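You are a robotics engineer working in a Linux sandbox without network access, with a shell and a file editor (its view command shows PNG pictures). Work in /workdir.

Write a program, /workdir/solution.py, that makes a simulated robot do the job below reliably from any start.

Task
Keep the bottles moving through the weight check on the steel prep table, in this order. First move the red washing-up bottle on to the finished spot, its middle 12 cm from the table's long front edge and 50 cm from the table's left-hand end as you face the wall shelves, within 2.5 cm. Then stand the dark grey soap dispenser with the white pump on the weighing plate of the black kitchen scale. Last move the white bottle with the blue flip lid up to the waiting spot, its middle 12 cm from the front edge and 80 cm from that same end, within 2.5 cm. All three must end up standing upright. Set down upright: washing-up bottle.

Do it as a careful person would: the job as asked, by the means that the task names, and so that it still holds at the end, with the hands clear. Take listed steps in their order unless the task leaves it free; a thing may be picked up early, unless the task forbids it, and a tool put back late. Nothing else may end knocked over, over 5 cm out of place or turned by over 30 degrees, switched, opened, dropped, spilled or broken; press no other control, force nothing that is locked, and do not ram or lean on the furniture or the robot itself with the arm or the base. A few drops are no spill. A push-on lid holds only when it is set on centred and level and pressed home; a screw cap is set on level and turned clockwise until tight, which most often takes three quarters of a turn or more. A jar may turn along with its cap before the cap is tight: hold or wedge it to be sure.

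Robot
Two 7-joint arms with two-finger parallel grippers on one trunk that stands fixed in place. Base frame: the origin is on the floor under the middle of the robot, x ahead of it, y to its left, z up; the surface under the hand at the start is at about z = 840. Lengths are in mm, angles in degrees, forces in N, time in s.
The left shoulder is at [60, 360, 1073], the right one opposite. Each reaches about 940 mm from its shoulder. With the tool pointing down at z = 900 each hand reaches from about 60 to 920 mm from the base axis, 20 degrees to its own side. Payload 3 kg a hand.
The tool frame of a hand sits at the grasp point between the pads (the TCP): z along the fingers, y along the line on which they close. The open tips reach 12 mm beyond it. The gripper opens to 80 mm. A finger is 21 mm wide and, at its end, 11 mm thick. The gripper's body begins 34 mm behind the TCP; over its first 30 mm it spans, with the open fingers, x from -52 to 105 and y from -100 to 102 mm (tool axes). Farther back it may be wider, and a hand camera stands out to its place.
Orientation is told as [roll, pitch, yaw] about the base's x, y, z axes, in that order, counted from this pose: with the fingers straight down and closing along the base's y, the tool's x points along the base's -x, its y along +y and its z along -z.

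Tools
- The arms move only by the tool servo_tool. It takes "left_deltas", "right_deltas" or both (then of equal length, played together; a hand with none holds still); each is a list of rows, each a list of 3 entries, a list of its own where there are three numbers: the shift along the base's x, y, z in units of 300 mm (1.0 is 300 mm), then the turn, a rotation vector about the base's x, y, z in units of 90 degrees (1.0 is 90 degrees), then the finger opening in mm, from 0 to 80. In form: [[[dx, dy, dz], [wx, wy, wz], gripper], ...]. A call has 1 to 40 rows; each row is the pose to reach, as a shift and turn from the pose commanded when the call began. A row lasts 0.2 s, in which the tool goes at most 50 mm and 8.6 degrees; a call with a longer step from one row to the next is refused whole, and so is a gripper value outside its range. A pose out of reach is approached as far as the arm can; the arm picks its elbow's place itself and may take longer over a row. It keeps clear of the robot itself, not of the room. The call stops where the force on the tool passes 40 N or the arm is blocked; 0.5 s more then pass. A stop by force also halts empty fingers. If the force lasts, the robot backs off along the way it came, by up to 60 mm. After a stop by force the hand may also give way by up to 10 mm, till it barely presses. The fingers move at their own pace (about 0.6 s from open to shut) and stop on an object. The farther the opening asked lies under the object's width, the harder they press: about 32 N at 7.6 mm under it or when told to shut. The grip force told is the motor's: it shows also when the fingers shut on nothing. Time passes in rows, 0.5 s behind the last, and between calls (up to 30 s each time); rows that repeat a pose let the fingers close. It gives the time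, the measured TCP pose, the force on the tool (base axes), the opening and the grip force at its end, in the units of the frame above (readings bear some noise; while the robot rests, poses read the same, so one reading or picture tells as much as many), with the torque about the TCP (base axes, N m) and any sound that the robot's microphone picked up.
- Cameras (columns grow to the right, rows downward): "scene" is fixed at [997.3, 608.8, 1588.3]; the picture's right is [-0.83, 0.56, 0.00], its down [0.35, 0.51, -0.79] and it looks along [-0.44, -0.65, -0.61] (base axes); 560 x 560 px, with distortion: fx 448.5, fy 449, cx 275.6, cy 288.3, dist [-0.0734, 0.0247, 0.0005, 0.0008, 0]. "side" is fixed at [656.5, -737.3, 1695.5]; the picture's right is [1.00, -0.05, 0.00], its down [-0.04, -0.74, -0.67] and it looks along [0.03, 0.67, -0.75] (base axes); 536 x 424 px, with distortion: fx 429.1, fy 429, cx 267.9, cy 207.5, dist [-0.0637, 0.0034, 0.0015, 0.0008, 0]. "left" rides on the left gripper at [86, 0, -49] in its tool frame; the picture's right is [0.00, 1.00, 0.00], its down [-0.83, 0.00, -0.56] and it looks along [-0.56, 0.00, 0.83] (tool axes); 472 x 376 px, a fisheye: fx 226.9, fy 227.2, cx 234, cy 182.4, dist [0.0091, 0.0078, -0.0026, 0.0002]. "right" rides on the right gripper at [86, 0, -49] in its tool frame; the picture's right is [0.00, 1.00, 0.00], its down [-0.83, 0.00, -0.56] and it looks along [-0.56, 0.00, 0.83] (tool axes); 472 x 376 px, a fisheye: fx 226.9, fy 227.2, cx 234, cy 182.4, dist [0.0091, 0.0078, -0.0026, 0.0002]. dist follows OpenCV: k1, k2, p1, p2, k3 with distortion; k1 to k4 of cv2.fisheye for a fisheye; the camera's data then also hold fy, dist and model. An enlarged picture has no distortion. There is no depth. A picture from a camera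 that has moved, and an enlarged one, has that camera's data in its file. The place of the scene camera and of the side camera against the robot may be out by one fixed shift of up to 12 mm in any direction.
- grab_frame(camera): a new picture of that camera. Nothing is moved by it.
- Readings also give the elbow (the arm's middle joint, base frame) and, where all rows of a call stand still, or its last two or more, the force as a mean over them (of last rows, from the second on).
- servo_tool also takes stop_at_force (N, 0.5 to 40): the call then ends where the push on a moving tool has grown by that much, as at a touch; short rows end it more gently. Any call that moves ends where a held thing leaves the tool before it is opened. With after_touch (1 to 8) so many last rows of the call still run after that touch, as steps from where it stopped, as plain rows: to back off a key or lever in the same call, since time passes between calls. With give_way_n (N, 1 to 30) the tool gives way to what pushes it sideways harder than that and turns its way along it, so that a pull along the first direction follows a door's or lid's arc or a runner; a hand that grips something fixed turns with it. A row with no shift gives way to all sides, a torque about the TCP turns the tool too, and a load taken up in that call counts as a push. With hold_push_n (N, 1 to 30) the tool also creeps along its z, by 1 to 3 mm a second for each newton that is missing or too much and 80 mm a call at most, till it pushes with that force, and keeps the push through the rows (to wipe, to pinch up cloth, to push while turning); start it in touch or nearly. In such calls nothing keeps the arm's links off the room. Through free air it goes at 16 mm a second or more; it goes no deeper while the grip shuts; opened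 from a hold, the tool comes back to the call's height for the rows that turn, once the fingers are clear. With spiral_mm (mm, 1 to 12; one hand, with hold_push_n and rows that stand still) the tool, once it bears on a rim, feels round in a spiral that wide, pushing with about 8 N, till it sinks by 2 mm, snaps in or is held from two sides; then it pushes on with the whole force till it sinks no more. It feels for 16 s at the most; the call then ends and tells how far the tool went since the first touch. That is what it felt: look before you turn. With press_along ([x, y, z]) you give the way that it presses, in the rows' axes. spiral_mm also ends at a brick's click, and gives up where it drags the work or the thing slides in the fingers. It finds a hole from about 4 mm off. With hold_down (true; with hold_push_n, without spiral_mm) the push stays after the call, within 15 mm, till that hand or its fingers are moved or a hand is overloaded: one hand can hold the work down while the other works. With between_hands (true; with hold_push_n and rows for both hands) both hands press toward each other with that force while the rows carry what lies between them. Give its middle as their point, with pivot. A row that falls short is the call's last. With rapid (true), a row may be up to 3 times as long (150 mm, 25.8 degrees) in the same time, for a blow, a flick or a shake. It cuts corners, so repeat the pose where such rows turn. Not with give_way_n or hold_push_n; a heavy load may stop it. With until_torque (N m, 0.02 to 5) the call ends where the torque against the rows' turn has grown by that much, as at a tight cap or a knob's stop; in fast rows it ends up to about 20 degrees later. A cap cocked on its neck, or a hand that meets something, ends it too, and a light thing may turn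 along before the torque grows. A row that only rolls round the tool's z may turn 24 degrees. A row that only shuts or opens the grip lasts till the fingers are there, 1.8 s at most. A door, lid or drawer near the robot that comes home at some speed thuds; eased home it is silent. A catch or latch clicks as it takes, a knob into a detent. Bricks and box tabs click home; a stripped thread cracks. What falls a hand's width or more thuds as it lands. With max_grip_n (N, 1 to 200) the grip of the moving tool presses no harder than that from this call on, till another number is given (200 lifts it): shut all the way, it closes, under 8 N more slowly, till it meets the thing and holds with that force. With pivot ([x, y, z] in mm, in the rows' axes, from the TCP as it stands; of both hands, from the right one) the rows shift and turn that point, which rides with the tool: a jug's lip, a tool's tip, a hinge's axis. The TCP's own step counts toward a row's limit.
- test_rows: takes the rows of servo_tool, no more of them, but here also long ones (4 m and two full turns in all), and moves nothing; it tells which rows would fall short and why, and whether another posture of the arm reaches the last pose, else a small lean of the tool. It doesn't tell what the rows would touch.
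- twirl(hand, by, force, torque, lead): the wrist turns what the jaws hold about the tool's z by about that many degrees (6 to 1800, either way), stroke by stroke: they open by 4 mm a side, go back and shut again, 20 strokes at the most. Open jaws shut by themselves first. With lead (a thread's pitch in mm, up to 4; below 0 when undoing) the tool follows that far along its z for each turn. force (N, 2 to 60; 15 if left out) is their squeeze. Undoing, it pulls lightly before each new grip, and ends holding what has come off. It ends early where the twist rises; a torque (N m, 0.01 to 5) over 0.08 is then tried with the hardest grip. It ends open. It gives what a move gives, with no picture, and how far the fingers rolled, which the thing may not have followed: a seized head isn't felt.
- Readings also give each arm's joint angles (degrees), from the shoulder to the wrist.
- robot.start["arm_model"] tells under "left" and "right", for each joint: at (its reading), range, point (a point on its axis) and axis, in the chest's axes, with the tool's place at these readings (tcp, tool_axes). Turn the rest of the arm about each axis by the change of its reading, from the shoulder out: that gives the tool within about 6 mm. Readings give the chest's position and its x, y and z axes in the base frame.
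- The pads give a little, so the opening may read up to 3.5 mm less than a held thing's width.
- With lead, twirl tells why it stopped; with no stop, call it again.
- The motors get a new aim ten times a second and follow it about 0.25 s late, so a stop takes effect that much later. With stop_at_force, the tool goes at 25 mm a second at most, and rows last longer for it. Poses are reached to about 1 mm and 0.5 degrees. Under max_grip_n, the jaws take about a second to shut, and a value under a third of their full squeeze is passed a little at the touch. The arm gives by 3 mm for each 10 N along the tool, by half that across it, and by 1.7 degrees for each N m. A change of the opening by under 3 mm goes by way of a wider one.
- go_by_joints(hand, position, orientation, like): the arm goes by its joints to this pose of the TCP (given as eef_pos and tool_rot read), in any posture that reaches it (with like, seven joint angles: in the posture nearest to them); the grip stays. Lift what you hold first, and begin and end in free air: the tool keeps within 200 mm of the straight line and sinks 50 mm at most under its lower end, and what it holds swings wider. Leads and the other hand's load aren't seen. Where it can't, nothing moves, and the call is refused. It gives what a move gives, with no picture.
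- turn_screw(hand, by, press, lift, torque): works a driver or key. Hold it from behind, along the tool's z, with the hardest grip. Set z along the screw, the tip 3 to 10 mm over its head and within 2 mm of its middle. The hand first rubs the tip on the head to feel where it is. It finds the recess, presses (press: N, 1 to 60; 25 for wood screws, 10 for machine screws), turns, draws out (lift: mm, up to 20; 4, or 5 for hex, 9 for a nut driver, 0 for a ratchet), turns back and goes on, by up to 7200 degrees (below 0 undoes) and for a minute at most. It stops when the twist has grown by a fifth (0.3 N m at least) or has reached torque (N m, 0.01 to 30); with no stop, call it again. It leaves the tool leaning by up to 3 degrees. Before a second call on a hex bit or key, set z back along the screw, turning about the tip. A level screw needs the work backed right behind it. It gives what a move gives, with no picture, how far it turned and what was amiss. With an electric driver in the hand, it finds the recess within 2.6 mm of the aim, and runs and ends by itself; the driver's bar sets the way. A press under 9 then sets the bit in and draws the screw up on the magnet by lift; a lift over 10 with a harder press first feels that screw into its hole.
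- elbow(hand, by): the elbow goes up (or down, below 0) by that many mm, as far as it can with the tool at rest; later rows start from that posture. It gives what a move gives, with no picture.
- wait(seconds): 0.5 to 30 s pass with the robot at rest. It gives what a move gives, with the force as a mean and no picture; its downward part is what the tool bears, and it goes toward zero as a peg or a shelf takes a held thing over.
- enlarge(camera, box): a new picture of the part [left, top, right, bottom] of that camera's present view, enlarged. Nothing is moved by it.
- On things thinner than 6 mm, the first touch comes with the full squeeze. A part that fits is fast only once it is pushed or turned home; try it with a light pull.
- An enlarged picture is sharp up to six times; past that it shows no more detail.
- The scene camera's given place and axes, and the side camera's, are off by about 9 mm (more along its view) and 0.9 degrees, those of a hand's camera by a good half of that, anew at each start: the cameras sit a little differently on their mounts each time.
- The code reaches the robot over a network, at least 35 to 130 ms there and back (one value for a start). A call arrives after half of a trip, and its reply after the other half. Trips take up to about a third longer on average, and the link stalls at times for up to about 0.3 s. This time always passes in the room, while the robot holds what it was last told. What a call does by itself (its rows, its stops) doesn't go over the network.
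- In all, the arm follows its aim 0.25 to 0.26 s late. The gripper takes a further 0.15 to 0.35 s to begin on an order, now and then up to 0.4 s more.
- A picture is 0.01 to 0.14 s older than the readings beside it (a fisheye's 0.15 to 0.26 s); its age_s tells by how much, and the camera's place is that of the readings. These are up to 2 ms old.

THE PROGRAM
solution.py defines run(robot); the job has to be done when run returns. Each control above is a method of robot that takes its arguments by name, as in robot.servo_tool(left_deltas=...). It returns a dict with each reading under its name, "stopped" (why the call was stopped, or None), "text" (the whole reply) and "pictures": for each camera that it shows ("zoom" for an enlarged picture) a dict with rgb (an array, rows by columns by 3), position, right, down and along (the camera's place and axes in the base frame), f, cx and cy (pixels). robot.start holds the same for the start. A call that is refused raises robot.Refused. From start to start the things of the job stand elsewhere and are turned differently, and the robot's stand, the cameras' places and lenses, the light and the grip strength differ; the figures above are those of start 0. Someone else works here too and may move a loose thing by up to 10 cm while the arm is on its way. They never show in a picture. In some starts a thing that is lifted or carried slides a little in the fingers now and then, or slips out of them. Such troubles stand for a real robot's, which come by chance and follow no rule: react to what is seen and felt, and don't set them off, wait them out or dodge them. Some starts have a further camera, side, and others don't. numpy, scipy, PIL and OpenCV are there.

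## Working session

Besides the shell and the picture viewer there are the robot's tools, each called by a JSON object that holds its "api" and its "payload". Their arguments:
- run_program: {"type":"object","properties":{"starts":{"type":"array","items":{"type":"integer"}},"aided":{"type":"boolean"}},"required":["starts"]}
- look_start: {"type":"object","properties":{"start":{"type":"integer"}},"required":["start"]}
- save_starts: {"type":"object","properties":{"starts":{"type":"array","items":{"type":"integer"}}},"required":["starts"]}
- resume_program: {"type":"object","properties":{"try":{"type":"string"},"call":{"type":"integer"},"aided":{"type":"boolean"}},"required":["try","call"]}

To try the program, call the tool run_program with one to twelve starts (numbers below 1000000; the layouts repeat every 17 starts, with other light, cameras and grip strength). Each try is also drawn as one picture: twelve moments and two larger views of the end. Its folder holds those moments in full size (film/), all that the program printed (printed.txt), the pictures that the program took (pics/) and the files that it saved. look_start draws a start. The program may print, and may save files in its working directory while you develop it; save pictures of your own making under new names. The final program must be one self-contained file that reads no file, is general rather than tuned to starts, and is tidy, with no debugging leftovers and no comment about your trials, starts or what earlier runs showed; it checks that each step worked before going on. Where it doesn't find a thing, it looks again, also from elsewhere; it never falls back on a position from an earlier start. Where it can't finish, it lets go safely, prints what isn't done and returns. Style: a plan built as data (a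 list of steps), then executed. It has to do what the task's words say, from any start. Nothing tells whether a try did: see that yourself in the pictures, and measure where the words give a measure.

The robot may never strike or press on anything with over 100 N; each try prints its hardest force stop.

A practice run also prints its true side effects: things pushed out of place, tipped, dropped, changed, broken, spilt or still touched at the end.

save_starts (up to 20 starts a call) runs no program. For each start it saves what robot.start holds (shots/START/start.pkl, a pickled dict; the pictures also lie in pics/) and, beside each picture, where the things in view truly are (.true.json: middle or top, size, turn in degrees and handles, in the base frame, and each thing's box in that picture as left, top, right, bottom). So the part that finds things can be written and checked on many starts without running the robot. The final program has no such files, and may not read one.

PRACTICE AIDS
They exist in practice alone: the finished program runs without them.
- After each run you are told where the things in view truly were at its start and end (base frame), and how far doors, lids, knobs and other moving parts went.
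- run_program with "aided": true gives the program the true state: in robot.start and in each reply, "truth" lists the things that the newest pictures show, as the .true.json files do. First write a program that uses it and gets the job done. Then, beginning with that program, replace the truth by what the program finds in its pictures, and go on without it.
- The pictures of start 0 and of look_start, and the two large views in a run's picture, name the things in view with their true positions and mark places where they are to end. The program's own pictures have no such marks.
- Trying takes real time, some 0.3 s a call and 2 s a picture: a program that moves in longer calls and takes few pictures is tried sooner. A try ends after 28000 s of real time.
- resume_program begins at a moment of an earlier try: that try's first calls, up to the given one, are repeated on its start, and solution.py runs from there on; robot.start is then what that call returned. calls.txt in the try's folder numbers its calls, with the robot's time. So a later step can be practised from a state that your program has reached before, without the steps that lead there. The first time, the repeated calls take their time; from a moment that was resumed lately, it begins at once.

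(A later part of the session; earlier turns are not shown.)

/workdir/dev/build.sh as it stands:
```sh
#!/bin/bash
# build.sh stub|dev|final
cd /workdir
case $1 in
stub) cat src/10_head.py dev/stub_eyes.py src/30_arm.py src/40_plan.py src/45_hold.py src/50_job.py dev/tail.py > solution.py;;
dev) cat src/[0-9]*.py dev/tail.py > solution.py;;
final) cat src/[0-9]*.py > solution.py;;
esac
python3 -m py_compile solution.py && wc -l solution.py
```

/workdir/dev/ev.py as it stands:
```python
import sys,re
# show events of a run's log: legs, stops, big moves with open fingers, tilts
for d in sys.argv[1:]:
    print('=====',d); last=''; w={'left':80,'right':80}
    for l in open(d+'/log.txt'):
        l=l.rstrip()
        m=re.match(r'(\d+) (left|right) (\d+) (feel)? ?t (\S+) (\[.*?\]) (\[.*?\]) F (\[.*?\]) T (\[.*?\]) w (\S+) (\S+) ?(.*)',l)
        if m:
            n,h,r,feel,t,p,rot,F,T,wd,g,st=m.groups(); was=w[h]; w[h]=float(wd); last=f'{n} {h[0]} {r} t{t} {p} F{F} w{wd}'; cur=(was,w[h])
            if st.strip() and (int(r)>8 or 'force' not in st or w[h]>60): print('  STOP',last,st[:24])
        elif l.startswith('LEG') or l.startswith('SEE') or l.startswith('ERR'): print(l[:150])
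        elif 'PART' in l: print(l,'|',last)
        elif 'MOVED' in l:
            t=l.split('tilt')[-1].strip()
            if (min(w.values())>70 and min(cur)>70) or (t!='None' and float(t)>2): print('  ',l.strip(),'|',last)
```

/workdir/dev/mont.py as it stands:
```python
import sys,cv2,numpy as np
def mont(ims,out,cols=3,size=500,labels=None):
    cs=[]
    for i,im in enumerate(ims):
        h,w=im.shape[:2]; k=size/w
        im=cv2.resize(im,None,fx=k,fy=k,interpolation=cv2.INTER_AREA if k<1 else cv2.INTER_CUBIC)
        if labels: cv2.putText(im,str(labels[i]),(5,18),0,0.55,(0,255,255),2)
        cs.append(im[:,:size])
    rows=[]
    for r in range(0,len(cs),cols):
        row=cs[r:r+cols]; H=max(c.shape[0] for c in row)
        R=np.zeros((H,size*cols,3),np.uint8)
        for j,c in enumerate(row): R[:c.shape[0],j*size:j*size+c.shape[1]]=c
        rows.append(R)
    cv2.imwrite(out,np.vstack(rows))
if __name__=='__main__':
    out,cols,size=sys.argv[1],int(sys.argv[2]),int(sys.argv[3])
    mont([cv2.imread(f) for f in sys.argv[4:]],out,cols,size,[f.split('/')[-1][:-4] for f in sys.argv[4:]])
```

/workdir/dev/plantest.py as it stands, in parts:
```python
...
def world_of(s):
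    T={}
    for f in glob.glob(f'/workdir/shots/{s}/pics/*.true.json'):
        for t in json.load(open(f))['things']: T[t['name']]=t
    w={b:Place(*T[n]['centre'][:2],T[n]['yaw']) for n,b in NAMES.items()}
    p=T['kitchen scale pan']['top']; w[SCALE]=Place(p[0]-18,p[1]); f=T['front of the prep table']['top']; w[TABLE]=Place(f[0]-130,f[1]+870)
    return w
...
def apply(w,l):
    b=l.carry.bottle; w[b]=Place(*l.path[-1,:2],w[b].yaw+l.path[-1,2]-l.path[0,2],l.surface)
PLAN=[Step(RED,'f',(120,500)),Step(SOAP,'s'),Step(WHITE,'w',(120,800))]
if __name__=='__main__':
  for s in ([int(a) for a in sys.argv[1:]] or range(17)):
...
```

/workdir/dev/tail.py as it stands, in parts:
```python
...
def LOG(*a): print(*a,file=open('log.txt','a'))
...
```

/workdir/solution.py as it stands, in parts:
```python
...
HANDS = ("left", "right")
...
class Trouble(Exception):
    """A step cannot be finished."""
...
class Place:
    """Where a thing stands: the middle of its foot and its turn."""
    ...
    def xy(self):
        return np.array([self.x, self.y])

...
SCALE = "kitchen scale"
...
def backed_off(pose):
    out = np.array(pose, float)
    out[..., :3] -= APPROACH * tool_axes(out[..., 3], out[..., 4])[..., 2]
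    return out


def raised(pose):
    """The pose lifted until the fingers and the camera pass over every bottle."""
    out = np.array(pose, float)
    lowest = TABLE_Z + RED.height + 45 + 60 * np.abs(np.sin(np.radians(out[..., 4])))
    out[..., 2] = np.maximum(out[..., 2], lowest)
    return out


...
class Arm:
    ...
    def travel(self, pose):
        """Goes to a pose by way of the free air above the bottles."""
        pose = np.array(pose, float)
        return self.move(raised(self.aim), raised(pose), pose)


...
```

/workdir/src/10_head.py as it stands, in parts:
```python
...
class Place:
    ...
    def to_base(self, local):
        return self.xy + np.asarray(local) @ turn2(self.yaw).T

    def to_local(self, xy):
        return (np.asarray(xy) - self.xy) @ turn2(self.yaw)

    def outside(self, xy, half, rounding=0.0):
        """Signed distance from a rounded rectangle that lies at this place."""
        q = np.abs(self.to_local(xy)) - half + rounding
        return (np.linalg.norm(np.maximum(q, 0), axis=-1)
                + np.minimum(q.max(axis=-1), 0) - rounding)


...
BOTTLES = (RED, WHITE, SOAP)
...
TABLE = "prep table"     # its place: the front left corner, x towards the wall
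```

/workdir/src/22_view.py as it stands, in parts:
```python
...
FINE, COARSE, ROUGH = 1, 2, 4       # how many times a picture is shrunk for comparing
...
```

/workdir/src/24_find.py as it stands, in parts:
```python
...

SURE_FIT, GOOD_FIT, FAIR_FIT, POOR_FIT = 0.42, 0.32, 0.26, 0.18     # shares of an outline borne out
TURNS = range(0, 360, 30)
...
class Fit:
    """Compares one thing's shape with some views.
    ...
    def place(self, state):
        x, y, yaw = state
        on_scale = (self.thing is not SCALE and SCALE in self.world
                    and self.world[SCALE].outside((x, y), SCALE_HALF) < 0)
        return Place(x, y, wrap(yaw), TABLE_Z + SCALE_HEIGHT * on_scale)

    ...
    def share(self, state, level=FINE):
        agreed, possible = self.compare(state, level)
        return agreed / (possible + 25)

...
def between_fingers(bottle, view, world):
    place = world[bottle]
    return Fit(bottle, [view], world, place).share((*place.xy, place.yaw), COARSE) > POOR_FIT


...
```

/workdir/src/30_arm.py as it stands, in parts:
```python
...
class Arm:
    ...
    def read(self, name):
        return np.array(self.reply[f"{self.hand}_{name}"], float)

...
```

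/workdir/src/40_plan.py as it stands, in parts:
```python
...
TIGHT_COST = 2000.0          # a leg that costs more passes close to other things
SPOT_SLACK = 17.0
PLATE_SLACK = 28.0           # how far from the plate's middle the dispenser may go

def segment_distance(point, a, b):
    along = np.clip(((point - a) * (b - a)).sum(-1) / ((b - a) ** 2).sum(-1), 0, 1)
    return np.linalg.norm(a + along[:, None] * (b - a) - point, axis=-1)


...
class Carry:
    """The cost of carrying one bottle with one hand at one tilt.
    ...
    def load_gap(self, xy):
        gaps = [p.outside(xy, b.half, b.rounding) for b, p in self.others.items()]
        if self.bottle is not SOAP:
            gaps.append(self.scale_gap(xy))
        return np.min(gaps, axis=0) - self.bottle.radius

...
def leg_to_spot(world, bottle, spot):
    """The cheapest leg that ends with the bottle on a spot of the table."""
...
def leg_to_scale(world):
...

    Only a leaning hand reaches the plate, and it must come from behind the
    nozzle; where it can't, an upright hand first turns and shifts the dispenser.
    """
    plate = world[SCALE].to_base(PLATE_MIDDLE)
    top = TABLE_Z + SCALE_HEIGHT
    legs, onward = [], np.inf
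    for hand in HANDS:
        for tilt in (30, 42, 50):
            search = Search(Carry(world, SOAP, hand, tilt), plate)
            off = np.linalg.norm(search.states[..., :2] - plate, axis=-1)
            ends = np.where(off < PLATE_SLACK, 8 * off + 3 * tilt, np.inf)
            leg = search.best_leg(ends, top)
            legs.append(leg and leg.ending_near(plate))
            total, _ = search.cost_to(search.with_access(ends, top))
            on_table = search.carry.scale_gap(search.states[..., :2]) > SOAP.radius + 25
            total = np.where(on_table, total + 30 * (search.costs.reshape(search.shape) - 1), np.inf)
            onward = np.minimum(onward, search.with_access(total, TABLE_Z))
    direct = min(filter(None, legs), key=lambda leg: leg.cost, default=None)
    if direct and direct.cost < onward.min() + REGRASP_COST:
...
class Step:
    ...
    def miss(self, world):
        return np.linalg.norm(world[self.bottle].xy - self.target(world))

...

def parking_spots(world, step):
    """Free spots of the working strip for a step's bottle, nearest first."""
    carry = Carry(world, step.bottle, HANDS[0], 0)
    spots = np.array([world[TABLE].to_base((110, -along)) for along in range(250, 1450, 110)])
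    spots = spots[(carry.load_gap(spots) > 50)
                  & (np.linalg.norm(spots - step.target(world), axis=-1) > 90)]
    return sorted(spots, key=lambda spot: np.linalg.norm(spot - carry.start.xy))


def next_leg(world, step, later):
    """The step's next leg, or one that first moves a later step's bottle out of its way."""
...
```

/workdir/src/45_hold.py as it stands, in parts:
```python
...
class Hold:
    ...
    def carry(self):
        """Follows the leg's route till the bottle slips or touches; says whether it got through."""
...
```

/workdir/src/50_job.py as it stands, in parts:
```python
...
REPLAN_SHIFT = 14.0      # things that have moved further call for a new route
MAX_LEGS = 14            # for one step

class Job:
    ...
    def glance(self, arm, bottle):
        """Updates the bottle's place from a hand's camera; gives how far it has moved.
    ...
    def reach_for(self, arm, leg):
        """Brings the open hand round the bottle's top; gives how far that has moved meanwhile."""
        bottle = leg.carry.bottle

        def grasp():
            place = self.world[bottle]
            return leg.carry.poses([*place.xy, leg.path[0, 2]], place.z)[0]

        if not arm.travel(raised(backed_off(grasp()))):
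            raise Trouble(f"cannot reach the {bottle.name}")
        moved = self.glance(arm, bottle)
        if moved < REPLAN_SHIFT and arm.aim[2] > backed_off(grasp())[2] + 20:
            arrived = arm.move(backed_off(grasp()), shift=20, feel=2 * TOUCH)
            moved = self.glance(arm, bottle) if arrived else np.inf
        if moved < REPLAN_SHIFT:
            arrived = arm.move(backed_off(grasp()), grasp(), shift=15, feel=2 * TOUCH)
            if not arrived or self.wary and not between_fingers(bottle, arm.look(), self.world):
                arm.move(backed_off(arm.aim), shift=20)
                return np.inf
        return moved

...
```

```bash
cd /workdir; python3 - <<'E'
s=open('src/40_plan.py').read()
s=s.replace('''        for tilt in (30, 42, 50):''','''        for tilt, awkwardness in ((30, 0), (42, 0), (50, 70)):''').replace('8 * off + 3 * tilt, np.inf)','12 * off + awkwardness, np.inf)')
open('src/40_plan.py','w').write(s)
E
export OMP_NUM_THREADS=1 OPENBLAS_NUM_THREADS=1; python3 dev/plantest.py | grep -E "soap  right [345]|miss|^[0-9]" | grep -v "miss 0" | tr -d '\n' | sed 's/\([0-9]* \[ *9[16]8\.\)/\n\1/g' | cut -c1-170
cat > dev/planrand.py <<'E'
exec(open('/workdir/dev/plantest.py').read().split("if __name__")[0])
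import multiprocessing as mp
def one(n):
    rng=np.random.default_rng(n); w=world_of(n%17)
    while True:
        b=BOTTLES[rng.integers(3)]; a=rng.uniform(0,6.3); m=rng.uniform(40,100); p=replace(w[b],x=w[b].x+m*np.cos(a),y=w[b].y+m*np.sin(a),yaw=w[b].yaw+rng.uniform(-30,30))
        d=w[TABLE].to_local(p.xy)[0]; rim=p.to_base(np.array([[x,y] for x in np.linspace(-1,1,7) for y in (-1,0,1)])*b.half*.95)
        if 35<d<235 and all(w[o].outside(rim,o.half,o.rounding).min()>8 for o in BOTTLES if o is not b): break
    w[b]=p; w0={k.name[:3]:(round(v.x),round(v.y),round(v.yaw)) for k,v in w.items() if k in BOTTLES}; L=[]; ok=True
    for i,st in enumerate(PLAN):
        for k in range(6):
            if st.miss(w)<st.slack-9: break
            l=next_leg(w,st,PLAN[i+1:])
            if l is None: break
            L.append((l.carry.bottle.name[:3],l.carry.tilt,round(l.cost))); apply(w,l)
        if st.miss(w)>st.slack-9: ok=False; break
    if not ok or max(x[2] for x in L)>2000 or len(L)>5: print(n,'OK' if ok else 'FAIL '+st.bottle.name[:3],w0,w[TABLE].xy,L,flush=True)
    return ok
with mp.Pool(2) as p: print(np.mean(p.map(one,range(*map(int,sys.argv[1:3])),1)))
E
time python3 dev/planrand.py 0 136
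```

```text
0 [ 918. -190.]   soap  right 30 375 [[687, -107, 12], [747, -167, 12], [918, -190, 12]] 1.4s
1 [ 918. -140.]   soap  right 42 447 [[613, -150, 58], [838, -120, 43], [918, -140, 43]] 1.1s
2 [ 968. -140.]   soap  right 50 589 [[752, -67, 3], [797, -112, 3], [957, -141, 3]] 1.2s   miss 
123 [918. -90.]   soap  right 30 614 [[723, 44, 88], [723, -46, 13], [873, -91, 13], [903, -91, 13]] 1.5s   miss 
154 [ 918. -140.]   soap  right 42 347 [[630, -128, -9], [855, -128, -9], [918, -140, -9]] 1.1s
5 [ 918. -140.]   soap  right 42 503 [[688, -335, -28], [733, -170, -28], [793, -125, -28], [914, -140, -28]] 1.7s   miss 
46 [ 918. -140.]   soap  right 42 513 [[721, -385, -20], [721, -190, -20], [781, -130, -20], [918, -140, -20]] 1.4s
7 [ 918. -140.]   soap  right 42 410 [[713, -254, 43], [728, -179, 43], [803, -119, 43], [918, -140, 43]] 1.6s
8 [ 918. -190.]   soap  right 30 422 [[716, -136, 70], [761, -166, 40], [917, -191, 40]] 1.1s   miss 
29 [ 918. -140.]   soap  right 42 372 [[715, -186, -17], [790, -126, -17], [918, -140, -17]] 1.3s
10 [ 918. -140.]   soap  right 30 507 [[565, -109, 30], [914, -139, 30]] 1.4s   miss 
411 [918. -90.]   soap  right 30 477 [[693, -75, 4], [843, -75, 19], [903, -90, 19]] 1.1s   miss 
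1512 [ 968. -190.]   soap  right 42 828 [[672, -396, 27], [807, -201, 42], [852, -171, 42], [951, -187, 27]] 1.3s   miss 
1713 [ 918. -190.]   soap  right 42 336 [[679, -168, -23], [918, -190, -23]] 1.1s
14 [ 918. -140.]   soap  right 42 340 [[687, -144, 57], [822, -129, 57], [915, -142, 57]] 1.1s   miss 
415 [ 968. -190.]   soap  right 50 432 [[737, -200, -18], [857, -170, -18], [962, -185, -3], [966, -189, -3]] 1.0s   miss 
216 [ 918. -140.]   soap  right 42 431 [[714, -14, 44], [729, -89, 44], [744, -104, 44], [918, -140, 44]] 1.5s
84 FAIL soa {'red': (718, -50, 0), 'soa': (651, 144, -69), 'whi': (692, -312, 0)} [510. 740.] [('red', 20, 1136)]
101 FAIL soa {'red': (718, -50, 0), 'soa': (612, 153, -56), 'whi': (692, -312, 0)} [510. 740.] [('red', 20, 457)]
0.9852941176470589
real	4m52.378s
user	9m27.291s
sys	0m6.904s
```

```bash
cd /workdir; python3 - <<'E'
s=open('src/40_plan.py').read()
a=s.index('def parking_spots')
s=s[:a]+'''def parking_spots(world, bottle, steps):
    """Free spots of the working strip, away from the steps' targets, nearest first."""
    carry = Carry(world, bottle, HANDS[0], 0)
    spots = np.array([world[TABLE].to_base((110, -along)) for along in range(250, 1450, 110)])
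    free = carry.load_gap(spots) > 50
    for step in steps:
        free &= np.linalg.norm(spots - step.target(world), axis=-1) > ELBOW_ROOM
    return sorted(spots[free], key=lambda spot: np.linalg.norm(spot - carry.start.xy))


def next_leg(world, step, later):
    """The step's next leg, or one that first moves a later step's bottle out of its way."""
    leg, target = step.leg(world), step.target(world)
    others = [s.bottle for s in later]
    hemmed_in = [b for b in others if np.linalg.norm(world[b].xy - target) < ELBOW_ROOM and step.spot]
    cost = leg.cost if leg and not hemmed_in else np.inf
    if cost < TIGHT_COST:
        return leg
    others.sort(key=lambda b: segment_distance(world[b].xy, world[step.bottle].xy[None], target[None])[0])
    for other in hemmed_in or others:
        for spot in parking_spots(world, other, [step, *later])[:6]:
            onward = step.leg({**world, other: Place(*spot, world[other].yaw)})
            if onward and onward.cost < TIGHT_COST:
                aside = leg_to_spot(world, other, spot)
                if aside and aside.cost + onward.cost < cost:
                    return aside
    return leg
'''
s=s.replace('''SPOT_SLACK = 17.0
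''','''ELBOW_ROOM = 135.0           # a bottle nearer than this to another is hard to take
SPOT_SLACK = 17.0
''')
open('src/40_plan.py','w').write(s)
s=open('src/24_find.py').read()
s=s.replace('0.42, 0.32, 0.26, 0.18','0.42, 0.30, 0.26, 0.18')
open('src/24_find.py','w').write(s)
s=open('src/50_job.py').read()
s=s.replace('MAX_LEGS = 14 ','MAX_LEGS = 20 ')
s=s.replace('''        if not arm.travel(raised(backed_off(grasp()))):
            raise Trouble(f"cannot reach the {bottle.name}")
        moved = self.glance(arm, bottle)
''','''        arrived = arm.travel(raised(backed_off(grasp())))
        moved = self.glance(arm, bottle) if arrived else np.inf
''')
open('src/50_job.py','w').write(s)
E
cat > dev/inject.py <<'E'

# ======== fault injection: the belief is made wrong, as if a thing had been moved since it was seen
_nl2=next_leg; _done=set(); _rng=[None]
def next_leg(world,step,later):
    rng=_rng[0]
    if step not in _done:
        _done.add(step)
        for _ in range(200):
            t=[step.bottle,step.bottle,step.bottle,SCALE if step.spot is None else step.bottle,*[s.bottle for s in later]]; t=t[rng.integers(len(t))]
            a=rng.uniform(0,6.3); m=rng.uniform(15,100); p=replace(world[t],x=world[t].x+m*np.cos(a),y=world[t].y+m*np.sin(a),yaw=world[t].yaw+rng.uniform(-25,25)*(t is not SCALE))
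            d=world[TABLE].to_local(p.xy)[0]
            if (p.x<world[t].x+10 and p.x>world[t].x-40 if t is SCALE else 35<d<235) and all(np.linalg.norm(world[o].xy-p.xy)>105 for o in BOTTLES if o is not t): break
        LOG('ERR inject',getattr(t,'name',t)[:5],world[t].xy.round(),'believed',p.xy.round()); world[t]=p
    return _nl2(world,step,later)
_run2=run
def run(robot):
    _rng[0]=np.random.default_rng(int(robot.start['pictures']['scene']['rgb'].sum())); _run2(robot)
E
sed -i 's#^final)#inject) cat src/[0-9]*.py dev/tail.py dev/inject.py > solution.py;;\nfinal)#' dev/build.sh; dev/build.sh inject; export OMP_NUM_THREADS=1 OPENBLAS_NUM_THREADS=1; python3 dev/planrand.py 84 85; python3 dev/planrand.py 101 102
```

```text
1233 solution.py
84 FAIL soa {'red': (718, -50, 0), 'soa': (651, 144, -69), 'whi': (692, -312, 0)} [510. 740.] [('soa', 0, 250), ('red', 20, 328)]
0.0
101 FAIL soa {'red': (718, -50, 0), 'soa': (612, 153, -56), 'whi': (692, -312, 0)} [510. 740.] [('soa', 0, 234), ('red', 20, 328)]
0.0
```

{"api": "run_program", "payload": {"starts": [33,36,46,49,38,45]}}

```text
start 33: the program ran to its end; ended at 397 s after 183 calls; force stops 0; side effects: none; picture: runs/012_start33/film.png
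truly, at the start (base frame, mm): washing-up liquid middle [718.0, -50.0, 952.0], turned 0.0 degrees; front of the prep table top [640.0, -130.0, 840.0], turned 0.0 degrees; grey soap dispenser middle [639.0, 61.0, 912.0], turned -78.0 degrees; kitchen scale pan top [918.0, -140.0, 858.0], turned -90.0 degrees; cream cleaner middle [692.0, -312.0, 943.0], turned 0.0 degrees; soap pump middle [633.0, 63.0, 1006.0], slid to -0.0 (shut 0.0, open 13.0); cream cleaner flip lid middle [692.0, -312.0, 1050.0], turned to -0.0 degrees (shut 0.0, open 150.0); sink plug middle [830.0, 290.0, 858.0], turned 0.0 degrees; scrubbing brush middle [849.0, 97.0, 882.0], turned 80.0 degrees
truly, at the end (base frame, mm): washing-up liquid middle [633.0, 234.0, 952.0], turned -15.0 degrees; front of the prep table top [640.0, -130.0, 840.0], turned 0.0 degrees; grey soap dispenser middle [920.0, -141.0, 930.0], turned 176.0 degrees; kitchen scale pan top [918.0, -140.0, 858.0], turned -90.0 degrees; cream cleaner middle [631.0, -66.0, 943.0], turned -1.0 degrees
truly, parts that move: soap pump slides from 0 (shut) to 13 (open) mm: -0 at the start, -0 to -0 on the way, -0 at the end; cream cleaner flip lid turns from 0 (shut) to 150 (open) degrees: -0 at the start, -0 to 0.1 on the way, -0 at the end; kitchen scale tare button slides from 0 (shut) to 2 (open) mm: -0 at the start, -0 to -0 on the way, -0 at the end; spray bottle trigger turns from 0 (shut) to 20 (open) degrees: -0 at the start, -0 to -0 on the way, -0 at the end
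Done: the red washing-up bottle stands on the finished spot, 3 mm from its middle.
Done: the soap dispenser stands on the scale's weighing plate, 1 mm from its middle.
Done: the white bottle stands on the waiting spot, 2 mm from its middle.
calls 183 legs 7 t 396.8 real 555

start 36: the program ran to its end; ended at 440 s after 210 calls; force stops 0; side effects: none; picture: runs/012_start36/film.png
truly, at the start (base frame, mm): washing-up liquid middle [763.0, 278.0, 952.0], turned 0.0 degrees; front of the prep table top [690.0, -130.0, 840.0], turned 0.0 degrees; grey soap dispenser middle [752.0, -67.0, 912.0], turned 91.0 degrees; kitchen scale pan top [968.0, -140.0, 858.0], turned -90.0 degrees; cream cleaner middle [669.0, -363.0, 943.0], turned 0.0 degrees; cream cleaner flip lid middle [669.0, -363.0, 1050.0], turned to -0.0 degrees (shut 0.0, open 150.0); soap pump middle [758.0, -70.0, 1006.0], slid to -0.0 (shut 0.0, open 13.0); sink plug middle [880.0, 290.0, 858.0], turned 0.0 degrees; scrubbing brush middle [899.0, 97.0, 882.0], turned 80.0 degrees; sponge middle [960.0, 230.0, 856.0]; kitchen scale tare button middle [864.0, -195.0, 859.0], slid to -0.0 (shut 0.0, open 2.0)
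truly, at the end (base frame, mm): washing-up liquid middle [677.0, 235.0, 952.0], turned 0.0 degrees; front of the prep table top [690.0, -130.0, 840.0], turned 0.0 degrees; grey soap dispenser middle [955.0, -140.0, 930.0], turned 91.0 degrees; kitchen scale pan top [968.0, -140.0, 858.0], turned -90.0 degrees; cream cleaner middle [681.0, -65.0, 943.0], turned -4.0 degrees
truly, parts that move: cream cleaner flip lid turns from 0 (shut) to 150 (open) degrees: -0 at the start, -0 to -0 on the way, -0 at the end; soap pump slides from 0 (shut) to 13 (open) mm: -0 at the start, -0 to -0 on the way, -0 at the end; kitchen scale tare button slides from 0 (shut) to 2 (open) mm: -0 at the start, -0 to -0 on the way, -0 at the end; spray bottle trigger turns from 0 (shut) to 20 (open) degrees: -0 at the start, -0 to -0 on the way, -0 at the end
Done: the red washing-up bottle stands on the finished spot, 4 mm from its middle.
Done: the soap dispenser stands on the scale's weighing plate, 15 mm from its middle.
Done: the white bottle stands on the waiting spot, 2 mm from its middle.
calls 210 legs 8 t 440.3 real 602

start 46: the program ran to its end; ended at 430 s after 209 calls; force stops 0; side effects: none; picture: runs/012_start46/film.png
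truly, at the start (base frame, mm): washing-up liquid middle [644.0, 100.0, 952.0], turned 0.0 degrees; front of the prep table top [690.0, -180.0, 840.0], turned 0.0 degrees; grey soap dispenser middle [672.0, -396.0, 912.0], turned -170.0 degrees; kitchen scale pan top [968.0, -190.0, 858.0], turned -90.0 degrees; cream cleaner middle [585.0, -200.0, 943.0], turned 0.0 degrees; cream cleaner flip lid middle [585.0, -200.0, 1050.0], turned to -0.0 degrees (shut 0.0, open 150.0); soap pump middle [674.0, -390.0, 1006.0], slid to -0.0 (shut 0.0, open 13.0); scrubbing brush middle [899.0, 47.0, 882.0], turned 80.0 degrees; sink plug middle [880.0, 240.0, 858.0], turned 0.0 degrees
truly, at the end (base frame, mm): washing-up liquid middle [678.0, 185.0, 952.0], turned 0.0 degrees; front of the prep table top [690.0, -180.0, 840.0], turned 0.0 degrees; grey soap dispenser middle [953.0, -192.0, 930.0], turned -169.0 degrees; kitchen scale pan top [968.0, -190.0, 858.0], turned -90.0 degrees; cream cleaner middle [678.0, -115.0, 943.0], turned -2.0 degrees
truly, parts that move: cream cleaner flip lid turns from 0 (shut) to 150 (open) degrees: -0 at the start, -0 to 0.4 on the way, -0 at the end; soap pump slides from 0 (shut) to 13 (open) mm: -0 at the start, -0 to 0.3 on the way, -0 at the end; kitchen scale tare button slides from 0 (shut) to 2 (open) mm: -0 at the start, -0 to -0 on the way, -0 at the end; spray bottle trigger turns from 0 (shut) to 20 (open) degrees: -0 at the start, -0 to -0 on the way, -0 at the end
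Done: the red washing-up bottle stands on the finished spot, 3 mm from its middle.
Done: the soap dispenser stands on the scale's weighing plate, 18 mm from its middle.
Done: the white bottle stands on the waiting spot, 1 mm from its middle.
calls 209 legs 8 t 429.9 real 590

start 49: the program ran to its end; ended at 380 s after 203 calls; force stops 0; side effects: none; picture: runs/012_start49/film.png
truly, at the start (base frame, mm): washing-up liquid middle [611.0, 82.0, 952.0], turned 0.0 degrees; front of the prep table top [690.0, -180.0, 840.0], turned 0.0 degrees; grey soap dispenser middle [632.0, -305.0, 912.0], turned 25.0 degrees; kitchen scale pan top [968.0, -190.0, 858.0], turned -90.0 degrees; cream cleaner middle [805.0, -320.0, 943.0], turned 0.0 degrees; soap pump middle [632.0, -312.0, 1006.0], slid to -0.0 (shut 0.0, open 13.0); cream cleaner flip lid middle [805.0, -320.0, 1050.0], turned to -0.0 degrees (shut 0.0, open 150.0); sink plug middle [880.0, 240.0, 858.0], turned 0.0 degrees; scrubbing brush middle [899.0, 47.0, 882.0], turned 80.0 degrees; kitchen scale tare button middle [864.0, -245.0, 859.0], slid to -0.0 (shut 0.0, open 2.0); sponge middle [960.0, 180.0, 856.0]
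truly, at the end (base frame, mm): washing-up liquid middle [679.0, 189.0, 952.0], turned -1.0 degrees; front of the prep table top [690.0, -180.0, 840.0], turned 0.0 degrees; grey soap dispenser middle [957.0, -197.0, 930.0], turned 69.0 degrees; kitchen scale pan top [968.0, -190.0, 858.0], turned -90.0 degrees; cream cleaner middle [680.0, -114.0, 943.0], turned 3.0 degrees
truly, parts that move: soap pump slides from 0 (shut) to 13 (open) mm: -0 at the start, -0 to 0.3 on the way, -0 at the end; cream cleaner flip lid turns from 0 (shut) to 150 (open) degrees: -0 at the start, -0 to 0.3 on the way, -0 at the end; kitchen scale tare button slides from 0 (shut) to 2 (open) mm: -0 at the start, -0 to -0 on the way, -0 at the end; spray bottle trigger turns from 0 (shut) to 20 (open) degrees: -0 at the start, -0 to -0 on the way, -0 at the end
Done: the red washing-up bottle stands on the finished spot, 2 mm from its middle.
Done: the soap dispenser stands on the scale's weighing plate, 13 mm from its middle.
Done: the white bottle stands on the waiting spot, 2 mm from its middle.
calls 203 legs 9 t 380.4 real 506

start 38: the program ran to its end; ended at 419 s after 209 calls; force stops 0; side effects: none; picture: runs/012_start38/film.png
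truly, at the start (base frame, mm): washing-up liquid middle [672.0, -32.0, 952.0], turned 0.0 degrees; front of the prep table top [640.0, -130.0, 840.0], turned 0.0 degrees; grey soap dispenser middle [615.0, -143.0, 912.0], turned 34.0 degrees; kitchen scale pan top [918.0, -140.0, 858.0], turned -90.0 degrees; cream cleaner middle [602.0, -328.0, 943.0], turned 0.0 degrees; cream cleaner flip lid middle [602.0, -328.0, 1050.0], turned to -0.0 degrees (shut 0.0, open 150.0); soap pump middle [616.0, -150.0, 1006.0], slid to -0.0 (shut 0.0, open 13.0); tomato middle [870.0, -380.0, 869.0], turned 0.0 degrees; kitchen scale tare button middle [814.0, -195.0, 859.0], slid to -0.0 (shut 0.0, open 2.0); tomato middle [870.0, -470.0, 869.0], turned 80.0 degrees; lemon middle [870.0, -560.0, 872.0], turned 160.0 degrees; steel pan middle [920.0, -470.0, 890.0], turned -90.0 degrees
truly, at the end (base frame, mm): washing-up liquid middle [627.0, 234.0, 952.0], turned 0.0 degrees; front of the prep table top [640.0, -130.0, 840.0], turned 0.0 degrees; grey soap dispenser middle [915.0, -149.0, 930.0], turned 94.0 degrees; kitchen scale pan top [918.0, -140.0, 858.0], turned -90.0 degrees; cream cleaner middle [629.0, -65.0, 943.0], turned 5.0 degrees
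truly, parts that move: cream cleaner flip lid turns from 0 (shut) to 150 (open) degrees: -0 at the start, -0 to 0.4 on the way, -0 at the end; soap pump slides from 0 (shut) to 13 (open) mm: -0 at the start, -0 to -0 on the way, -0 at the end; kitchen scale tare button slides from 0 (shut) to 2 (open) mm: -0 at the start, -0 to -0 on the way, -0 at the end; spray bottle trigger turns from 0 (shut) to 20 (open) degrees: -0 at the start, -0 to -0 on the way, -0 at the end
Done: the red washing-up bottle stands on the finished spot, 4 mm from its middle.
Done: the soap dispenser stands on the scale's weighing plate, 7 mm from its middle.
Done: the white bottle stands on the waiting spot, 4 mm from its middle.
calls 209 legs 9 t 419.1 real 585

start 45: the program ran to its end; ended at 344 s after 153 calls; force stops 0; side effects: none; picture: runs/012_start45/film.png
truly, at the start (base frame, mm): washing-up liquid middle [574.0, 229.0, 952.0], turned 0.0 degrees; front of the prep table top [640.0, -80.0, 840.0], turned 0.0 degrees; grey soap dispenser middle [693.0, -75.0, 912.0], turned 152.0 degrees; kitchen scale pan top [918.0, -90.0, 858.0], turned -90.0 degrees; cream cleaner middle [559.0, -186.0, 943.0], turned 0.0 degrees; cream cleaner flip lid middle [559.0, -186.0, 1050.0], turned to -0.0 degrees (shut 0.0, open 150.0); soap pump middle [698.0, -71.0, 1006.0], slid to -0.0 (shut 0.0, open 13.0); kitchen scale tare button middle [814.0, -145.0, 859.0], slid to -0.0 (shut 0.0, open 2.0)
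truly, at the end (base frame, mm): washing-up liquid middle [629.0, 286.0, 952.0], turned 0.0 degrees; front of the prep table top [640.0, -80.0, 840.0], turned 0.0 degrees; grey soap dispenser middle [902.0, -91.0, 930.0], turned 169.0 degrees; kitchen scale pan top [918.0, -90.0, 858.0], turned -90.0 degrees; cream cleaner middle [630.0, -15.0, 943.0], turned 2.0 degrees
truly, parts that move: cream cleaner flip lid turns from 0 (shut) to 150 (open) degrees: -0 at the start, -0 to -0 on the way, 0 at the end; soap pump slides from 0 (shut) to 13 (open) mm: -0 at the start, -0 to -0 on the way, -0 at the end; kitchen scale tare button slides from 0 (shut) to 2 (open) mm: -0 at the start, -0 to -0 on the way, -0 at the end; spray bottle trigger turns from 0 (shut) to 20 (open) degrees: -0 at the start, -0 to -0 on the way, -0 at the end
Done: the red washing-up bottle stands on the finished spot, 3 mm from its middle.
Done: the soap dispenser stands on the scale's weighing plate, 19 mm from its middle.
Done: the white bottle stands on the waiting spot, 0 mm from its middle.
calls 153 legs 5 t 343.7 real 473
```

```bash
cd /workdir; python3 dev/ev.py runs/012_start{33,36,46,49,45} | grep -v "r 1[12] t.*row [456]" | sed 's/stopped in.*//' | cut -c1-118
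```

```text
===== runs/012_start33
ERR inject red w [718. -51.] believed [738. -15.]
LEG ('red w', 'left', 20, 462, [[738, -15, -100], [738, 105, -100], [708, 150, -100], [631, 235, -100]]) 2.2s
SEE follow red w (715, -50, -3, 840) moved 42 q 0.49 0s
LEG ('red w', 'left', 20, 616, [[715, -50, -93], [730, 10, -108], [730, 145, -108], [631, 235, -108]]) 0.8s
ERR inject soap  [640.  60.] believed [593. -27.]
LEG ('soap ', 'right', 30, 655, [[593, -27, 98], [773, -117, 38], [910, -146, 38]]) 1.2s
SEE follow soap  None moved 0 q 0.00 0s
SEE find soap  (640, 60, -78, 840) moved 99 q 0.68 6s
LEG ('soap ', 'left', 0, 1174, [[640, 60, -16], [715, -15, -121]]) 2.3s
LEG ('soap ', 'right', 42, 418, [[714, -15, 44], [729, -90, 44], [744, -105, 44], [920, -141, 44]]) 1.4s
ERR inject white [ 693. -312.] believed [ 668. -274.]
LEG ('white', 'right', 0, 234, [[668, -274, 23], [631, -65, 23]]) 0.5s
SEE follow white None moved 0 q 0.00 0s
SEE find white (693, -311, 0, 840) moved 45 q 0.58 1s
LEG ('white', 'right', 0, 281, [[693, -311, -45], [631, -65, -45]]) 0.3s
===== runs/012_start36
ERR inject red w [761. 275.] believed [774. 372.]
LEG ('red w', 'left', 0, 180, [[774, 372, -6], [679, 233, -6]]) 0.5s
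SEE follow red w None moved 0 q 0.00 0s
SEE find red w (761, 275, 4, 840) moved 98 q 0.50 7s
LEG ('red w', 'left', 0, 102, [[761, 275, 4], [679, 233, 4]]) 0.2s
ERR inject soap  [751. -66.] believed [ 716. -113.]
LEG ('soap ', 'right', 50, 531, [[716, -113, 10], [911, -128, 10], [958, -142, 10]]) 0.7s
SEE follow soap  None moved 0 q 0.00 0s
SEE find soap  (752, -67, 92, 840) moved 58 q 0.63 2s
LEG ('soap ', 'right', 50, 616, [[752, -67, 4], [797, -112, 4], [955, -140, 4]]) 0.9s
SEE ALARM between_fingers soap  [ 16. 625.] 0.17
LEG ('soap ', 'right', 50, 628, [[752, -67, 4], [797, -112, 4], [955, -140, 4]]) 1.0s
ERR inject white [ 671. -361.] believed [ 759. -368.]
LEG ('white', 'right', 0, 342, [[759, -368, -35], [680, -67, -35]]) 0.5s
SEE follow white None moved 0 q 0.00 0s
SEE find white (671, -361, -2, 840) moved 89 q 0.56 6s
LEG ('white', 'right', 0, 310, [[671, -361, 43], [680, -67, 43]]) 0.3s
LEG ('white', 'right', 0, 310, [[666, -362, 43], [680, -67, 43]]) 0.3s
===== runs/012_start46
ERR inject red w [643.  97.] believed [673. 170.]
LEG ('red w', 'left', 0, 21, [[673, 170, -3], [679, 184, -3]]) 0.2s
SEE follow red w None moved 0 q 0.00 0s
SEE find red w (643, 97, -2, 840) moved 78 q 0.60 7s
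LEG ('red w', 'left', 0, 109, [[643, 97, -2], [679, 184, -2]]) 0.2s
ERR inject soap  [ 668. -398.] believed [ 590. -425.]
LEG ('soap ', 'right', 0, 1404, [[590, -425, 91], [755, -290, 46]]) 1.6s
SEE follow soap  None moved 0 q 0.00 0s
SEE find soap  (668, -398, -170, 840) moved 83 q 0.72 1s
LEG ('soap ', 'right', 42, 700, [[668, -398, 27], [818, -188, 42], [893, -173, 42], [954, -202, 27]]) 1.2s
LEG ('soap ', 'right', 42, 778, [[671, -394, 25], [821, -184, 40], [896, -184, 40], [943, -199, 40]]) 1.2s
  STOP 112 r 23 t233.9 [675.9, -386.0, 997.2] F[-0.2, 0.5, -0.3] w29.4 
LEG ('soap ', 'right', 42, 711, [[678, -386, 26], [813, -191, 41], [888, -176, 41], [952, -192, 26]]) 1.3s
ERR inject white [ 582. -201.] believed [ 635. -176.]
LEG ('white', 'right', 0, 87, [[635, -176, 21], [676, -116, 21]]) 0.2s
SEE follow white None moved 0 q 0.00 0s
SEE find white (582, -201, -2, 840) moved 59 q 0.49 9s
LEG ('white', 'right', 0, 435, [[582, -201, 43], [612, -201, 43], [676, -116, 43]]) 0.2s
===== runs/012_start49
ERR inject red w [610.  80.] believed [610.  56.]
LEG ('red w', 'left', 0, 210, [[610, 56, -6], [679, 186, -6]]) 0.3s
SEE follow red w (611, 82, 1, 840) moved 26 q 0.64 0s
LEG ('red w', 'left', 0, 173, [[611, 82, 1], [679, 186, 1]]) 0.3s
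ERR inject soap  [ 631. -308.] believed [ 626. -354.]
LEG ('soap ', 'right', 0, 1217, [[626, -354, -90], [686, -279, -30]]) 2.6s
SEE follow soap  None moved 0 q 0.00 0s
SEE find soap  (630, -309, 26, 840) moved 45 q 0.62 1s
LEG ('soap ', 'right', 0, 1197, [[630, -309, -92], [735, -204, -17]]) 2.2s
  STOP 80 r 19 t166.3 [643.6, -293.7, 996.4] F[0.9, 0.1, -0.1] w29.7 
LEG ('soap ', 'right', 0, 1201, [[641, -294, -84], [716, -219, -9]]) 2.1s
  STOP 100 r 19 t194.0 [645.7, -291.5, 995.5] F[0.8, 0.2, 0.8] w32.2 
LEG ('soap ', 'right', 0, 1156, [[648, -293, -67], [768, -158, 8]]) 2.0s
  STOP 120 r 23 t223.5 [679.3, -256.9, 993.9] F[0.1, 0.0, 0.8] w29.8 
LEG ('soap ', 'right', 42, 598, [[679, -260, -17], [829, -170, -17], [934, -185, -17], [955, -198, -2]]) 1.3s
ERR inject white [ 804. -322.] believed [ 778. -320.]
LEG ('white', 'right', 0, 262, [[778, -320, 23], [679, -114, 23]]) 0.3s
SEE follow white (804, -320, 4, 840) moved 26 q 0.52 0s
LEG ('white', 'right', 0, 449, [[804, -320, -41], [789, -320, -41], [679, -114, -41]]) 0.4s
===== runs/012_start45
ERR inject white [ 559. -186.] believed [ 600. -259.]
LEG ('red w', 'left', 0, 94, [[573, 227, -2], [630, 285, -2]]) 0.2s
SEE find white (559, -186, 2, 840) moved 84 q 0.46 9s
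ERR inject soap  [693. -75.] believed [684. -31.]
LEG ('soap ', 'right', 30, 571, [[684, -31, 7], [759, -61, 7], [901, -90, 7]]) 0.8s
SEE follow soap  None moved 0 q 0.00 0s
SEE find soap  (693, -76, 152, 840) moved 46 q 0.66 1s
LEG ('soap ', 'right', 30, 504, [[693, -76, 4], [858, -76, 19], [903, -91, 19]]) 0.9s
  STOP 83 r 13 t187.2 [902.7, -89.8, 1009.7] F[0.5, 0.0, -3.0] w26.4 
ERR inject white [ 559. -186.] believed [ 611. -214.]
LEG ('white', 'right', 0, 215, [[611, -214, 41], [630, -15, 41]]) 0.3s
SEE follow white None moved 0 q 0.00 0s
SEE find white (559, -186, 0, 840) moved 59 q 0.46 12s
LEG ('white', 'left', 0, 261, [[559, -186, -45], [574, -186, -45], [630, -15, -45]]) 0.5s
```

```bash
cd /workdir; grep -n -B3 -A1 "ALARM" runs/012_start36/log.txt | cut -c1-170; n=$(grep -B3 "ALARM" runs/012_start36/log.txt | grep grab | cut -d' ' -f1); ls runs/012_start36/film; python3 dev/mont.py viz/a.png 2 560 runs/012_start36/v$(printf %03d $((n-3))).png runs/012_start36/v$(printf %03d $n).png $(ls runs/012_start36/film/*.png | sed -n '7,8p'); grep -A22 -m1 "between_fingers\|LEG ('soap ', 'right', 50, 628" runs/012_start36/log.txt >/dev/null; awk '/50, 628/{f=1} f&&/^[0-9]+ right/{print; if(++c>12) exit}' runs/012_start36/log.txt | cut -c1-150
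```

```text
122-88 right 6 feel t 199.2 [751.1, -67.8, 985.3] [0.1, -49.7, 3.8] F [-0.4, -1.4, 0.0] T [0.04, -0.01, 0.03] w 79.9 0.0   
123-89 wait [0.8, 0.3, 1.2] [1.5, -0.2, -0.2] 79.9 79.9
124-90 grab_frame {'camera': 'right'}
125:SEE ALARM between_fingers soap  [ 16. 625.] 0.17
126-91 right 4  t 202.0 [697.2, -71.1, 1031.3] [0.1, -49.7, 3.8] F [-0.5, -0.2, -0.1] T [0.0, 0.01, 0.02] w 79.9 0.1   
00_0s.png
01_20s.png
02_67s.png
03_94s.png
04_119s.png
05_141s.png
06_177s.png
07_210s.png
08_253s.png
09_304s.png
10_380s.png
11_440s.png
107 right 12  t 239.0 [699.5, -74.0, 1156.1] [0.1, -49.9, 4.1] F [0.2, -1.0, -0.7] T [-0.02, 0.0, -0.01] w 79.9 0.0   
110 right 7 feel t 246.0 [700.8, -70.1, 1030.4] [0.1, -50.0, 4.2] F [0.7, 0.4, -0.2] T [0.05, 0.03, -0.01] w 79.9 0.1   
113 right 6 feel t 251.1 [753.7, -67.9, 985.3] [0.1, -49.9, 4.1] F [-0.1, -0.4, 0.2] T [-0.02, -0.01, 0.01] w 79.9 0.0   
114 right 3  t 252.9 [753.7, -67.5, 985.5] [-0.1, -49.9, 3.9] F [0.5, 1.0, 0.9] T [-0.02, -0.02, 0.02] w 26.6 37.2   
115 right 2  t 253.9 [752.2, -68.2, 994.9] [0.0, -49.9, 3.8] F [0.3, 1.0, -3.2] T [0.0, 0.0, -0.01] w 26.6 36.6   
117 right 5 feel t 257.4 [780.9, -94.3, 994.6] [-0.2, -50.3, 4.0] F [0.4, 0.0, -5.3] T [-0.02, -0.01, 0.0] w 26.6 36.8   
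119 right 5 feel t 260.2 [779.6, -94.1, 985.4] [-0.3, -50.3, 4.1] F [-0.1, -0.6, -3.8] T [0.0, 0.02, -0.01] w 26.6 37.2 stopped in row 5 (right hand):
120 right 3  t 261.4 [779.0, -95.2, 1012.0] [-0.2, -49.7, 4.0] F [-0.5, -1.0, -4.2] T [0.0, -0.03, 0.01] w 26.6 37.3   
122 right 24 feel t 270.6 [955.9, -139.2, 1013.7] [-0.2, -50.2, 4.1] F [0.2, -0.7, -4.2] T [0.0, -0.03, -0.01] w 26.6 36.9   
124 right 12 feel t 273.6 [955.8, -139.5, 1003.4] [-0.3, -50.1, 4.2] F [-0.1, 0.2, -2.9] T [0.01, -0.03, 0.0] w 26.6 36.7 stopped in row 6 (right hand
125 right 3  t 275.6 [956.2, -139.5, 1003.5] [-0.2, -49.8, 4.1] F [0.1, -0.4, -0.6] T [0.02, -0.01, -0.01] w 79.8 0.0   
126 right 4  t 277.1 [902.5, -143.7, 1049.6] [-0.2, -49.8, 4.1] F [-0.8, 0.3, 0.9] T [0.03, 0.0, 0.01] w 79.8 0.2   
129 right 4  t 280.0 [902.4, -143.1, 1155.0] [-0.2, -49.6, 4.2] F [0.9, -0.1, -1.5] T [0.03, 0.03, -0.02] w 79.8 0.1   
```

View /workdir/viz/a.png

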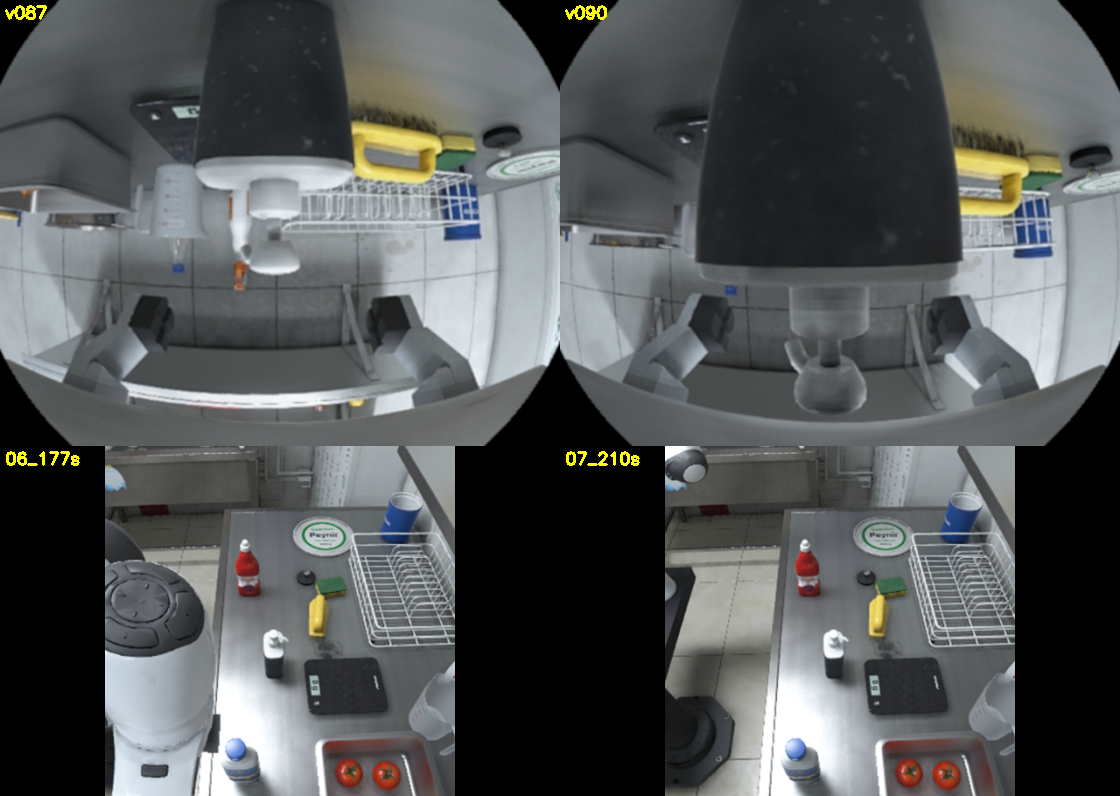

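```bash
cd /workdir; python3 - <<'E'
s=open('src/40_plan.py').read()
a=s.index('def parking_spots')
s=s[:a]+'''def parking_spots(world, step, waiting):
    """Free spots for a waiting step's bottle, away from both steps' targets, handiest first."""
    carry = Carry(world, waiting.bottle, HANDS[0], 0)
    spots = np.array([world[TABLE].to_base((110, -along)) for along in range(250, 1450, 110)])
    start, first, own = (np.linalg.norm(spots - xy, axis=-1)
                         for xy in (carry.start.xy, step.target(world), waiting.target(world)))
    free = (carry.load_gap(spots) > 50) & (np.minimum(first, own) > ELBOW_ROOM)
    return spots[free][np.argsort((start + own / 2)[free])[:7]]


def next_leg(world, step, later):
    """The step's next leg, or one that first moves a later step's bottle out of its way."""
    leg, target = step.leg(world), step.target(world)
    hemmed_in = [s for s in later
                 if step.spot and np.linalg.norm(world[s.bottle].xy - target) < ELBOW_ROOM]
    cost = leg.cost if leg and not hemmed_in else np.inf
    if cost < TIGHT_COST:
        return leg
    way = world[step.bottle].xy[None], target[None]
    for waiting in hemmed_in or sorted(later, key=lambda s: segment_distance(world[s.bottle].xy, *way)):
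        for spot in parking_spots(world, step, waiting):
            onward = step.leg({**world, waiting.bottle: Place(*spot, world[waiting.bottle].yaw)})
            if onward and onward.cost < TIGHT_COST:
                aside = leg_to_spot(world, waiting.bottle, spot)
                if aside and aside.cost + onward.cost < cost:
                    return aside
    return leg
'''
open('src/40_plan.py','w').write(s)
s=open('src/24_find.py').read()
s=s.replace('''    place = world[bottle]
    return Fit(bottle, [view], world, place).share((*place.xy, place.yaw), COARSE) > POOR_FIT
''','''    last = world[bottle]
    fit = Fit(bottle, [view], world, last)
    return any(fit.share((*last.xy, last.yaw), level) > POOR_FIT for level in (COARSE, ROUGH))
''')
open('src/24_find.py','w').write(s)
E
export OMP_NUM_THREADS=1 OPENBLAS_NUM_THREADS=1; python3 dev/planrand.py 84 85; python3 dev/planrand.py 101 102; python3 dev/plantest.py 3 5 7 14 | grep -v "red w" | cut -c1-120; time python3 dev/planrand.py 200 404
```

```text
1.0
1.0
3 [918. -90.]
   miss 0
   white right 0 155 [[731, -180, -45], [620, -230, -45]] 2.6s
   soap  right 30 614 [[723, 44, 88], [723, -46, 13], [873, -91, 13], [903, -91, 13]] 1.3s
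   miss 15
   white right 0 236 [[620, -230, -45], [630, -10, -45]] 0.3s
   miss 0
5 [ 918. -140.]
   miss 0
   white right 0 245 [[554, -375, -45], [569, -375, -45], [620, -500, -45]] 4.1s
   soap  right 42 503 [[688, -335, -28], [733, -170, -28], [793, -125, -28], [914, -140, -28]] 1.4s
   miss 4
   white right 0 455 [[620, -500, -45], [630, -60, -45]] 0.6s
   miss 0
7 [ 918. -140.]
   miss 0
   white right 0 100 [[573, -433, -45], [620, -500, -45]] 6.0s
   soap  right 0 1141 [[638, -329, 133], [713, -254, 43]] 3.1s
   soap  right 42 410 [[713, -254, 43], [728, -179, 43], [803, -119, 43], [918, -140, 43]] 1.2s
   miss 0
   white right 0 455 [[620, -500, -45], [630, -60, -45]] 0.5s
   miss 0
14 [ 918. -140.]
   miss 0
   white right 0 157 [[675, -287, -45], [675, -332, -45], [620, -390, -45]] 5.7s
   soap  right 0 1084 [[567, -264, 72], [687, -144, 57]] 2.3s
   soap  right 42 340 [[687, -144, 57], [822, -129, 57], [915, -142, 57]] 1.0s
   miss 4
   white right 0 349 [[620, -390, -45], [630, -60, -45]] 0.3s
   miss 0
1.0
real	6m32.246s
user	12m37.971s
sys	0m10.043s
```

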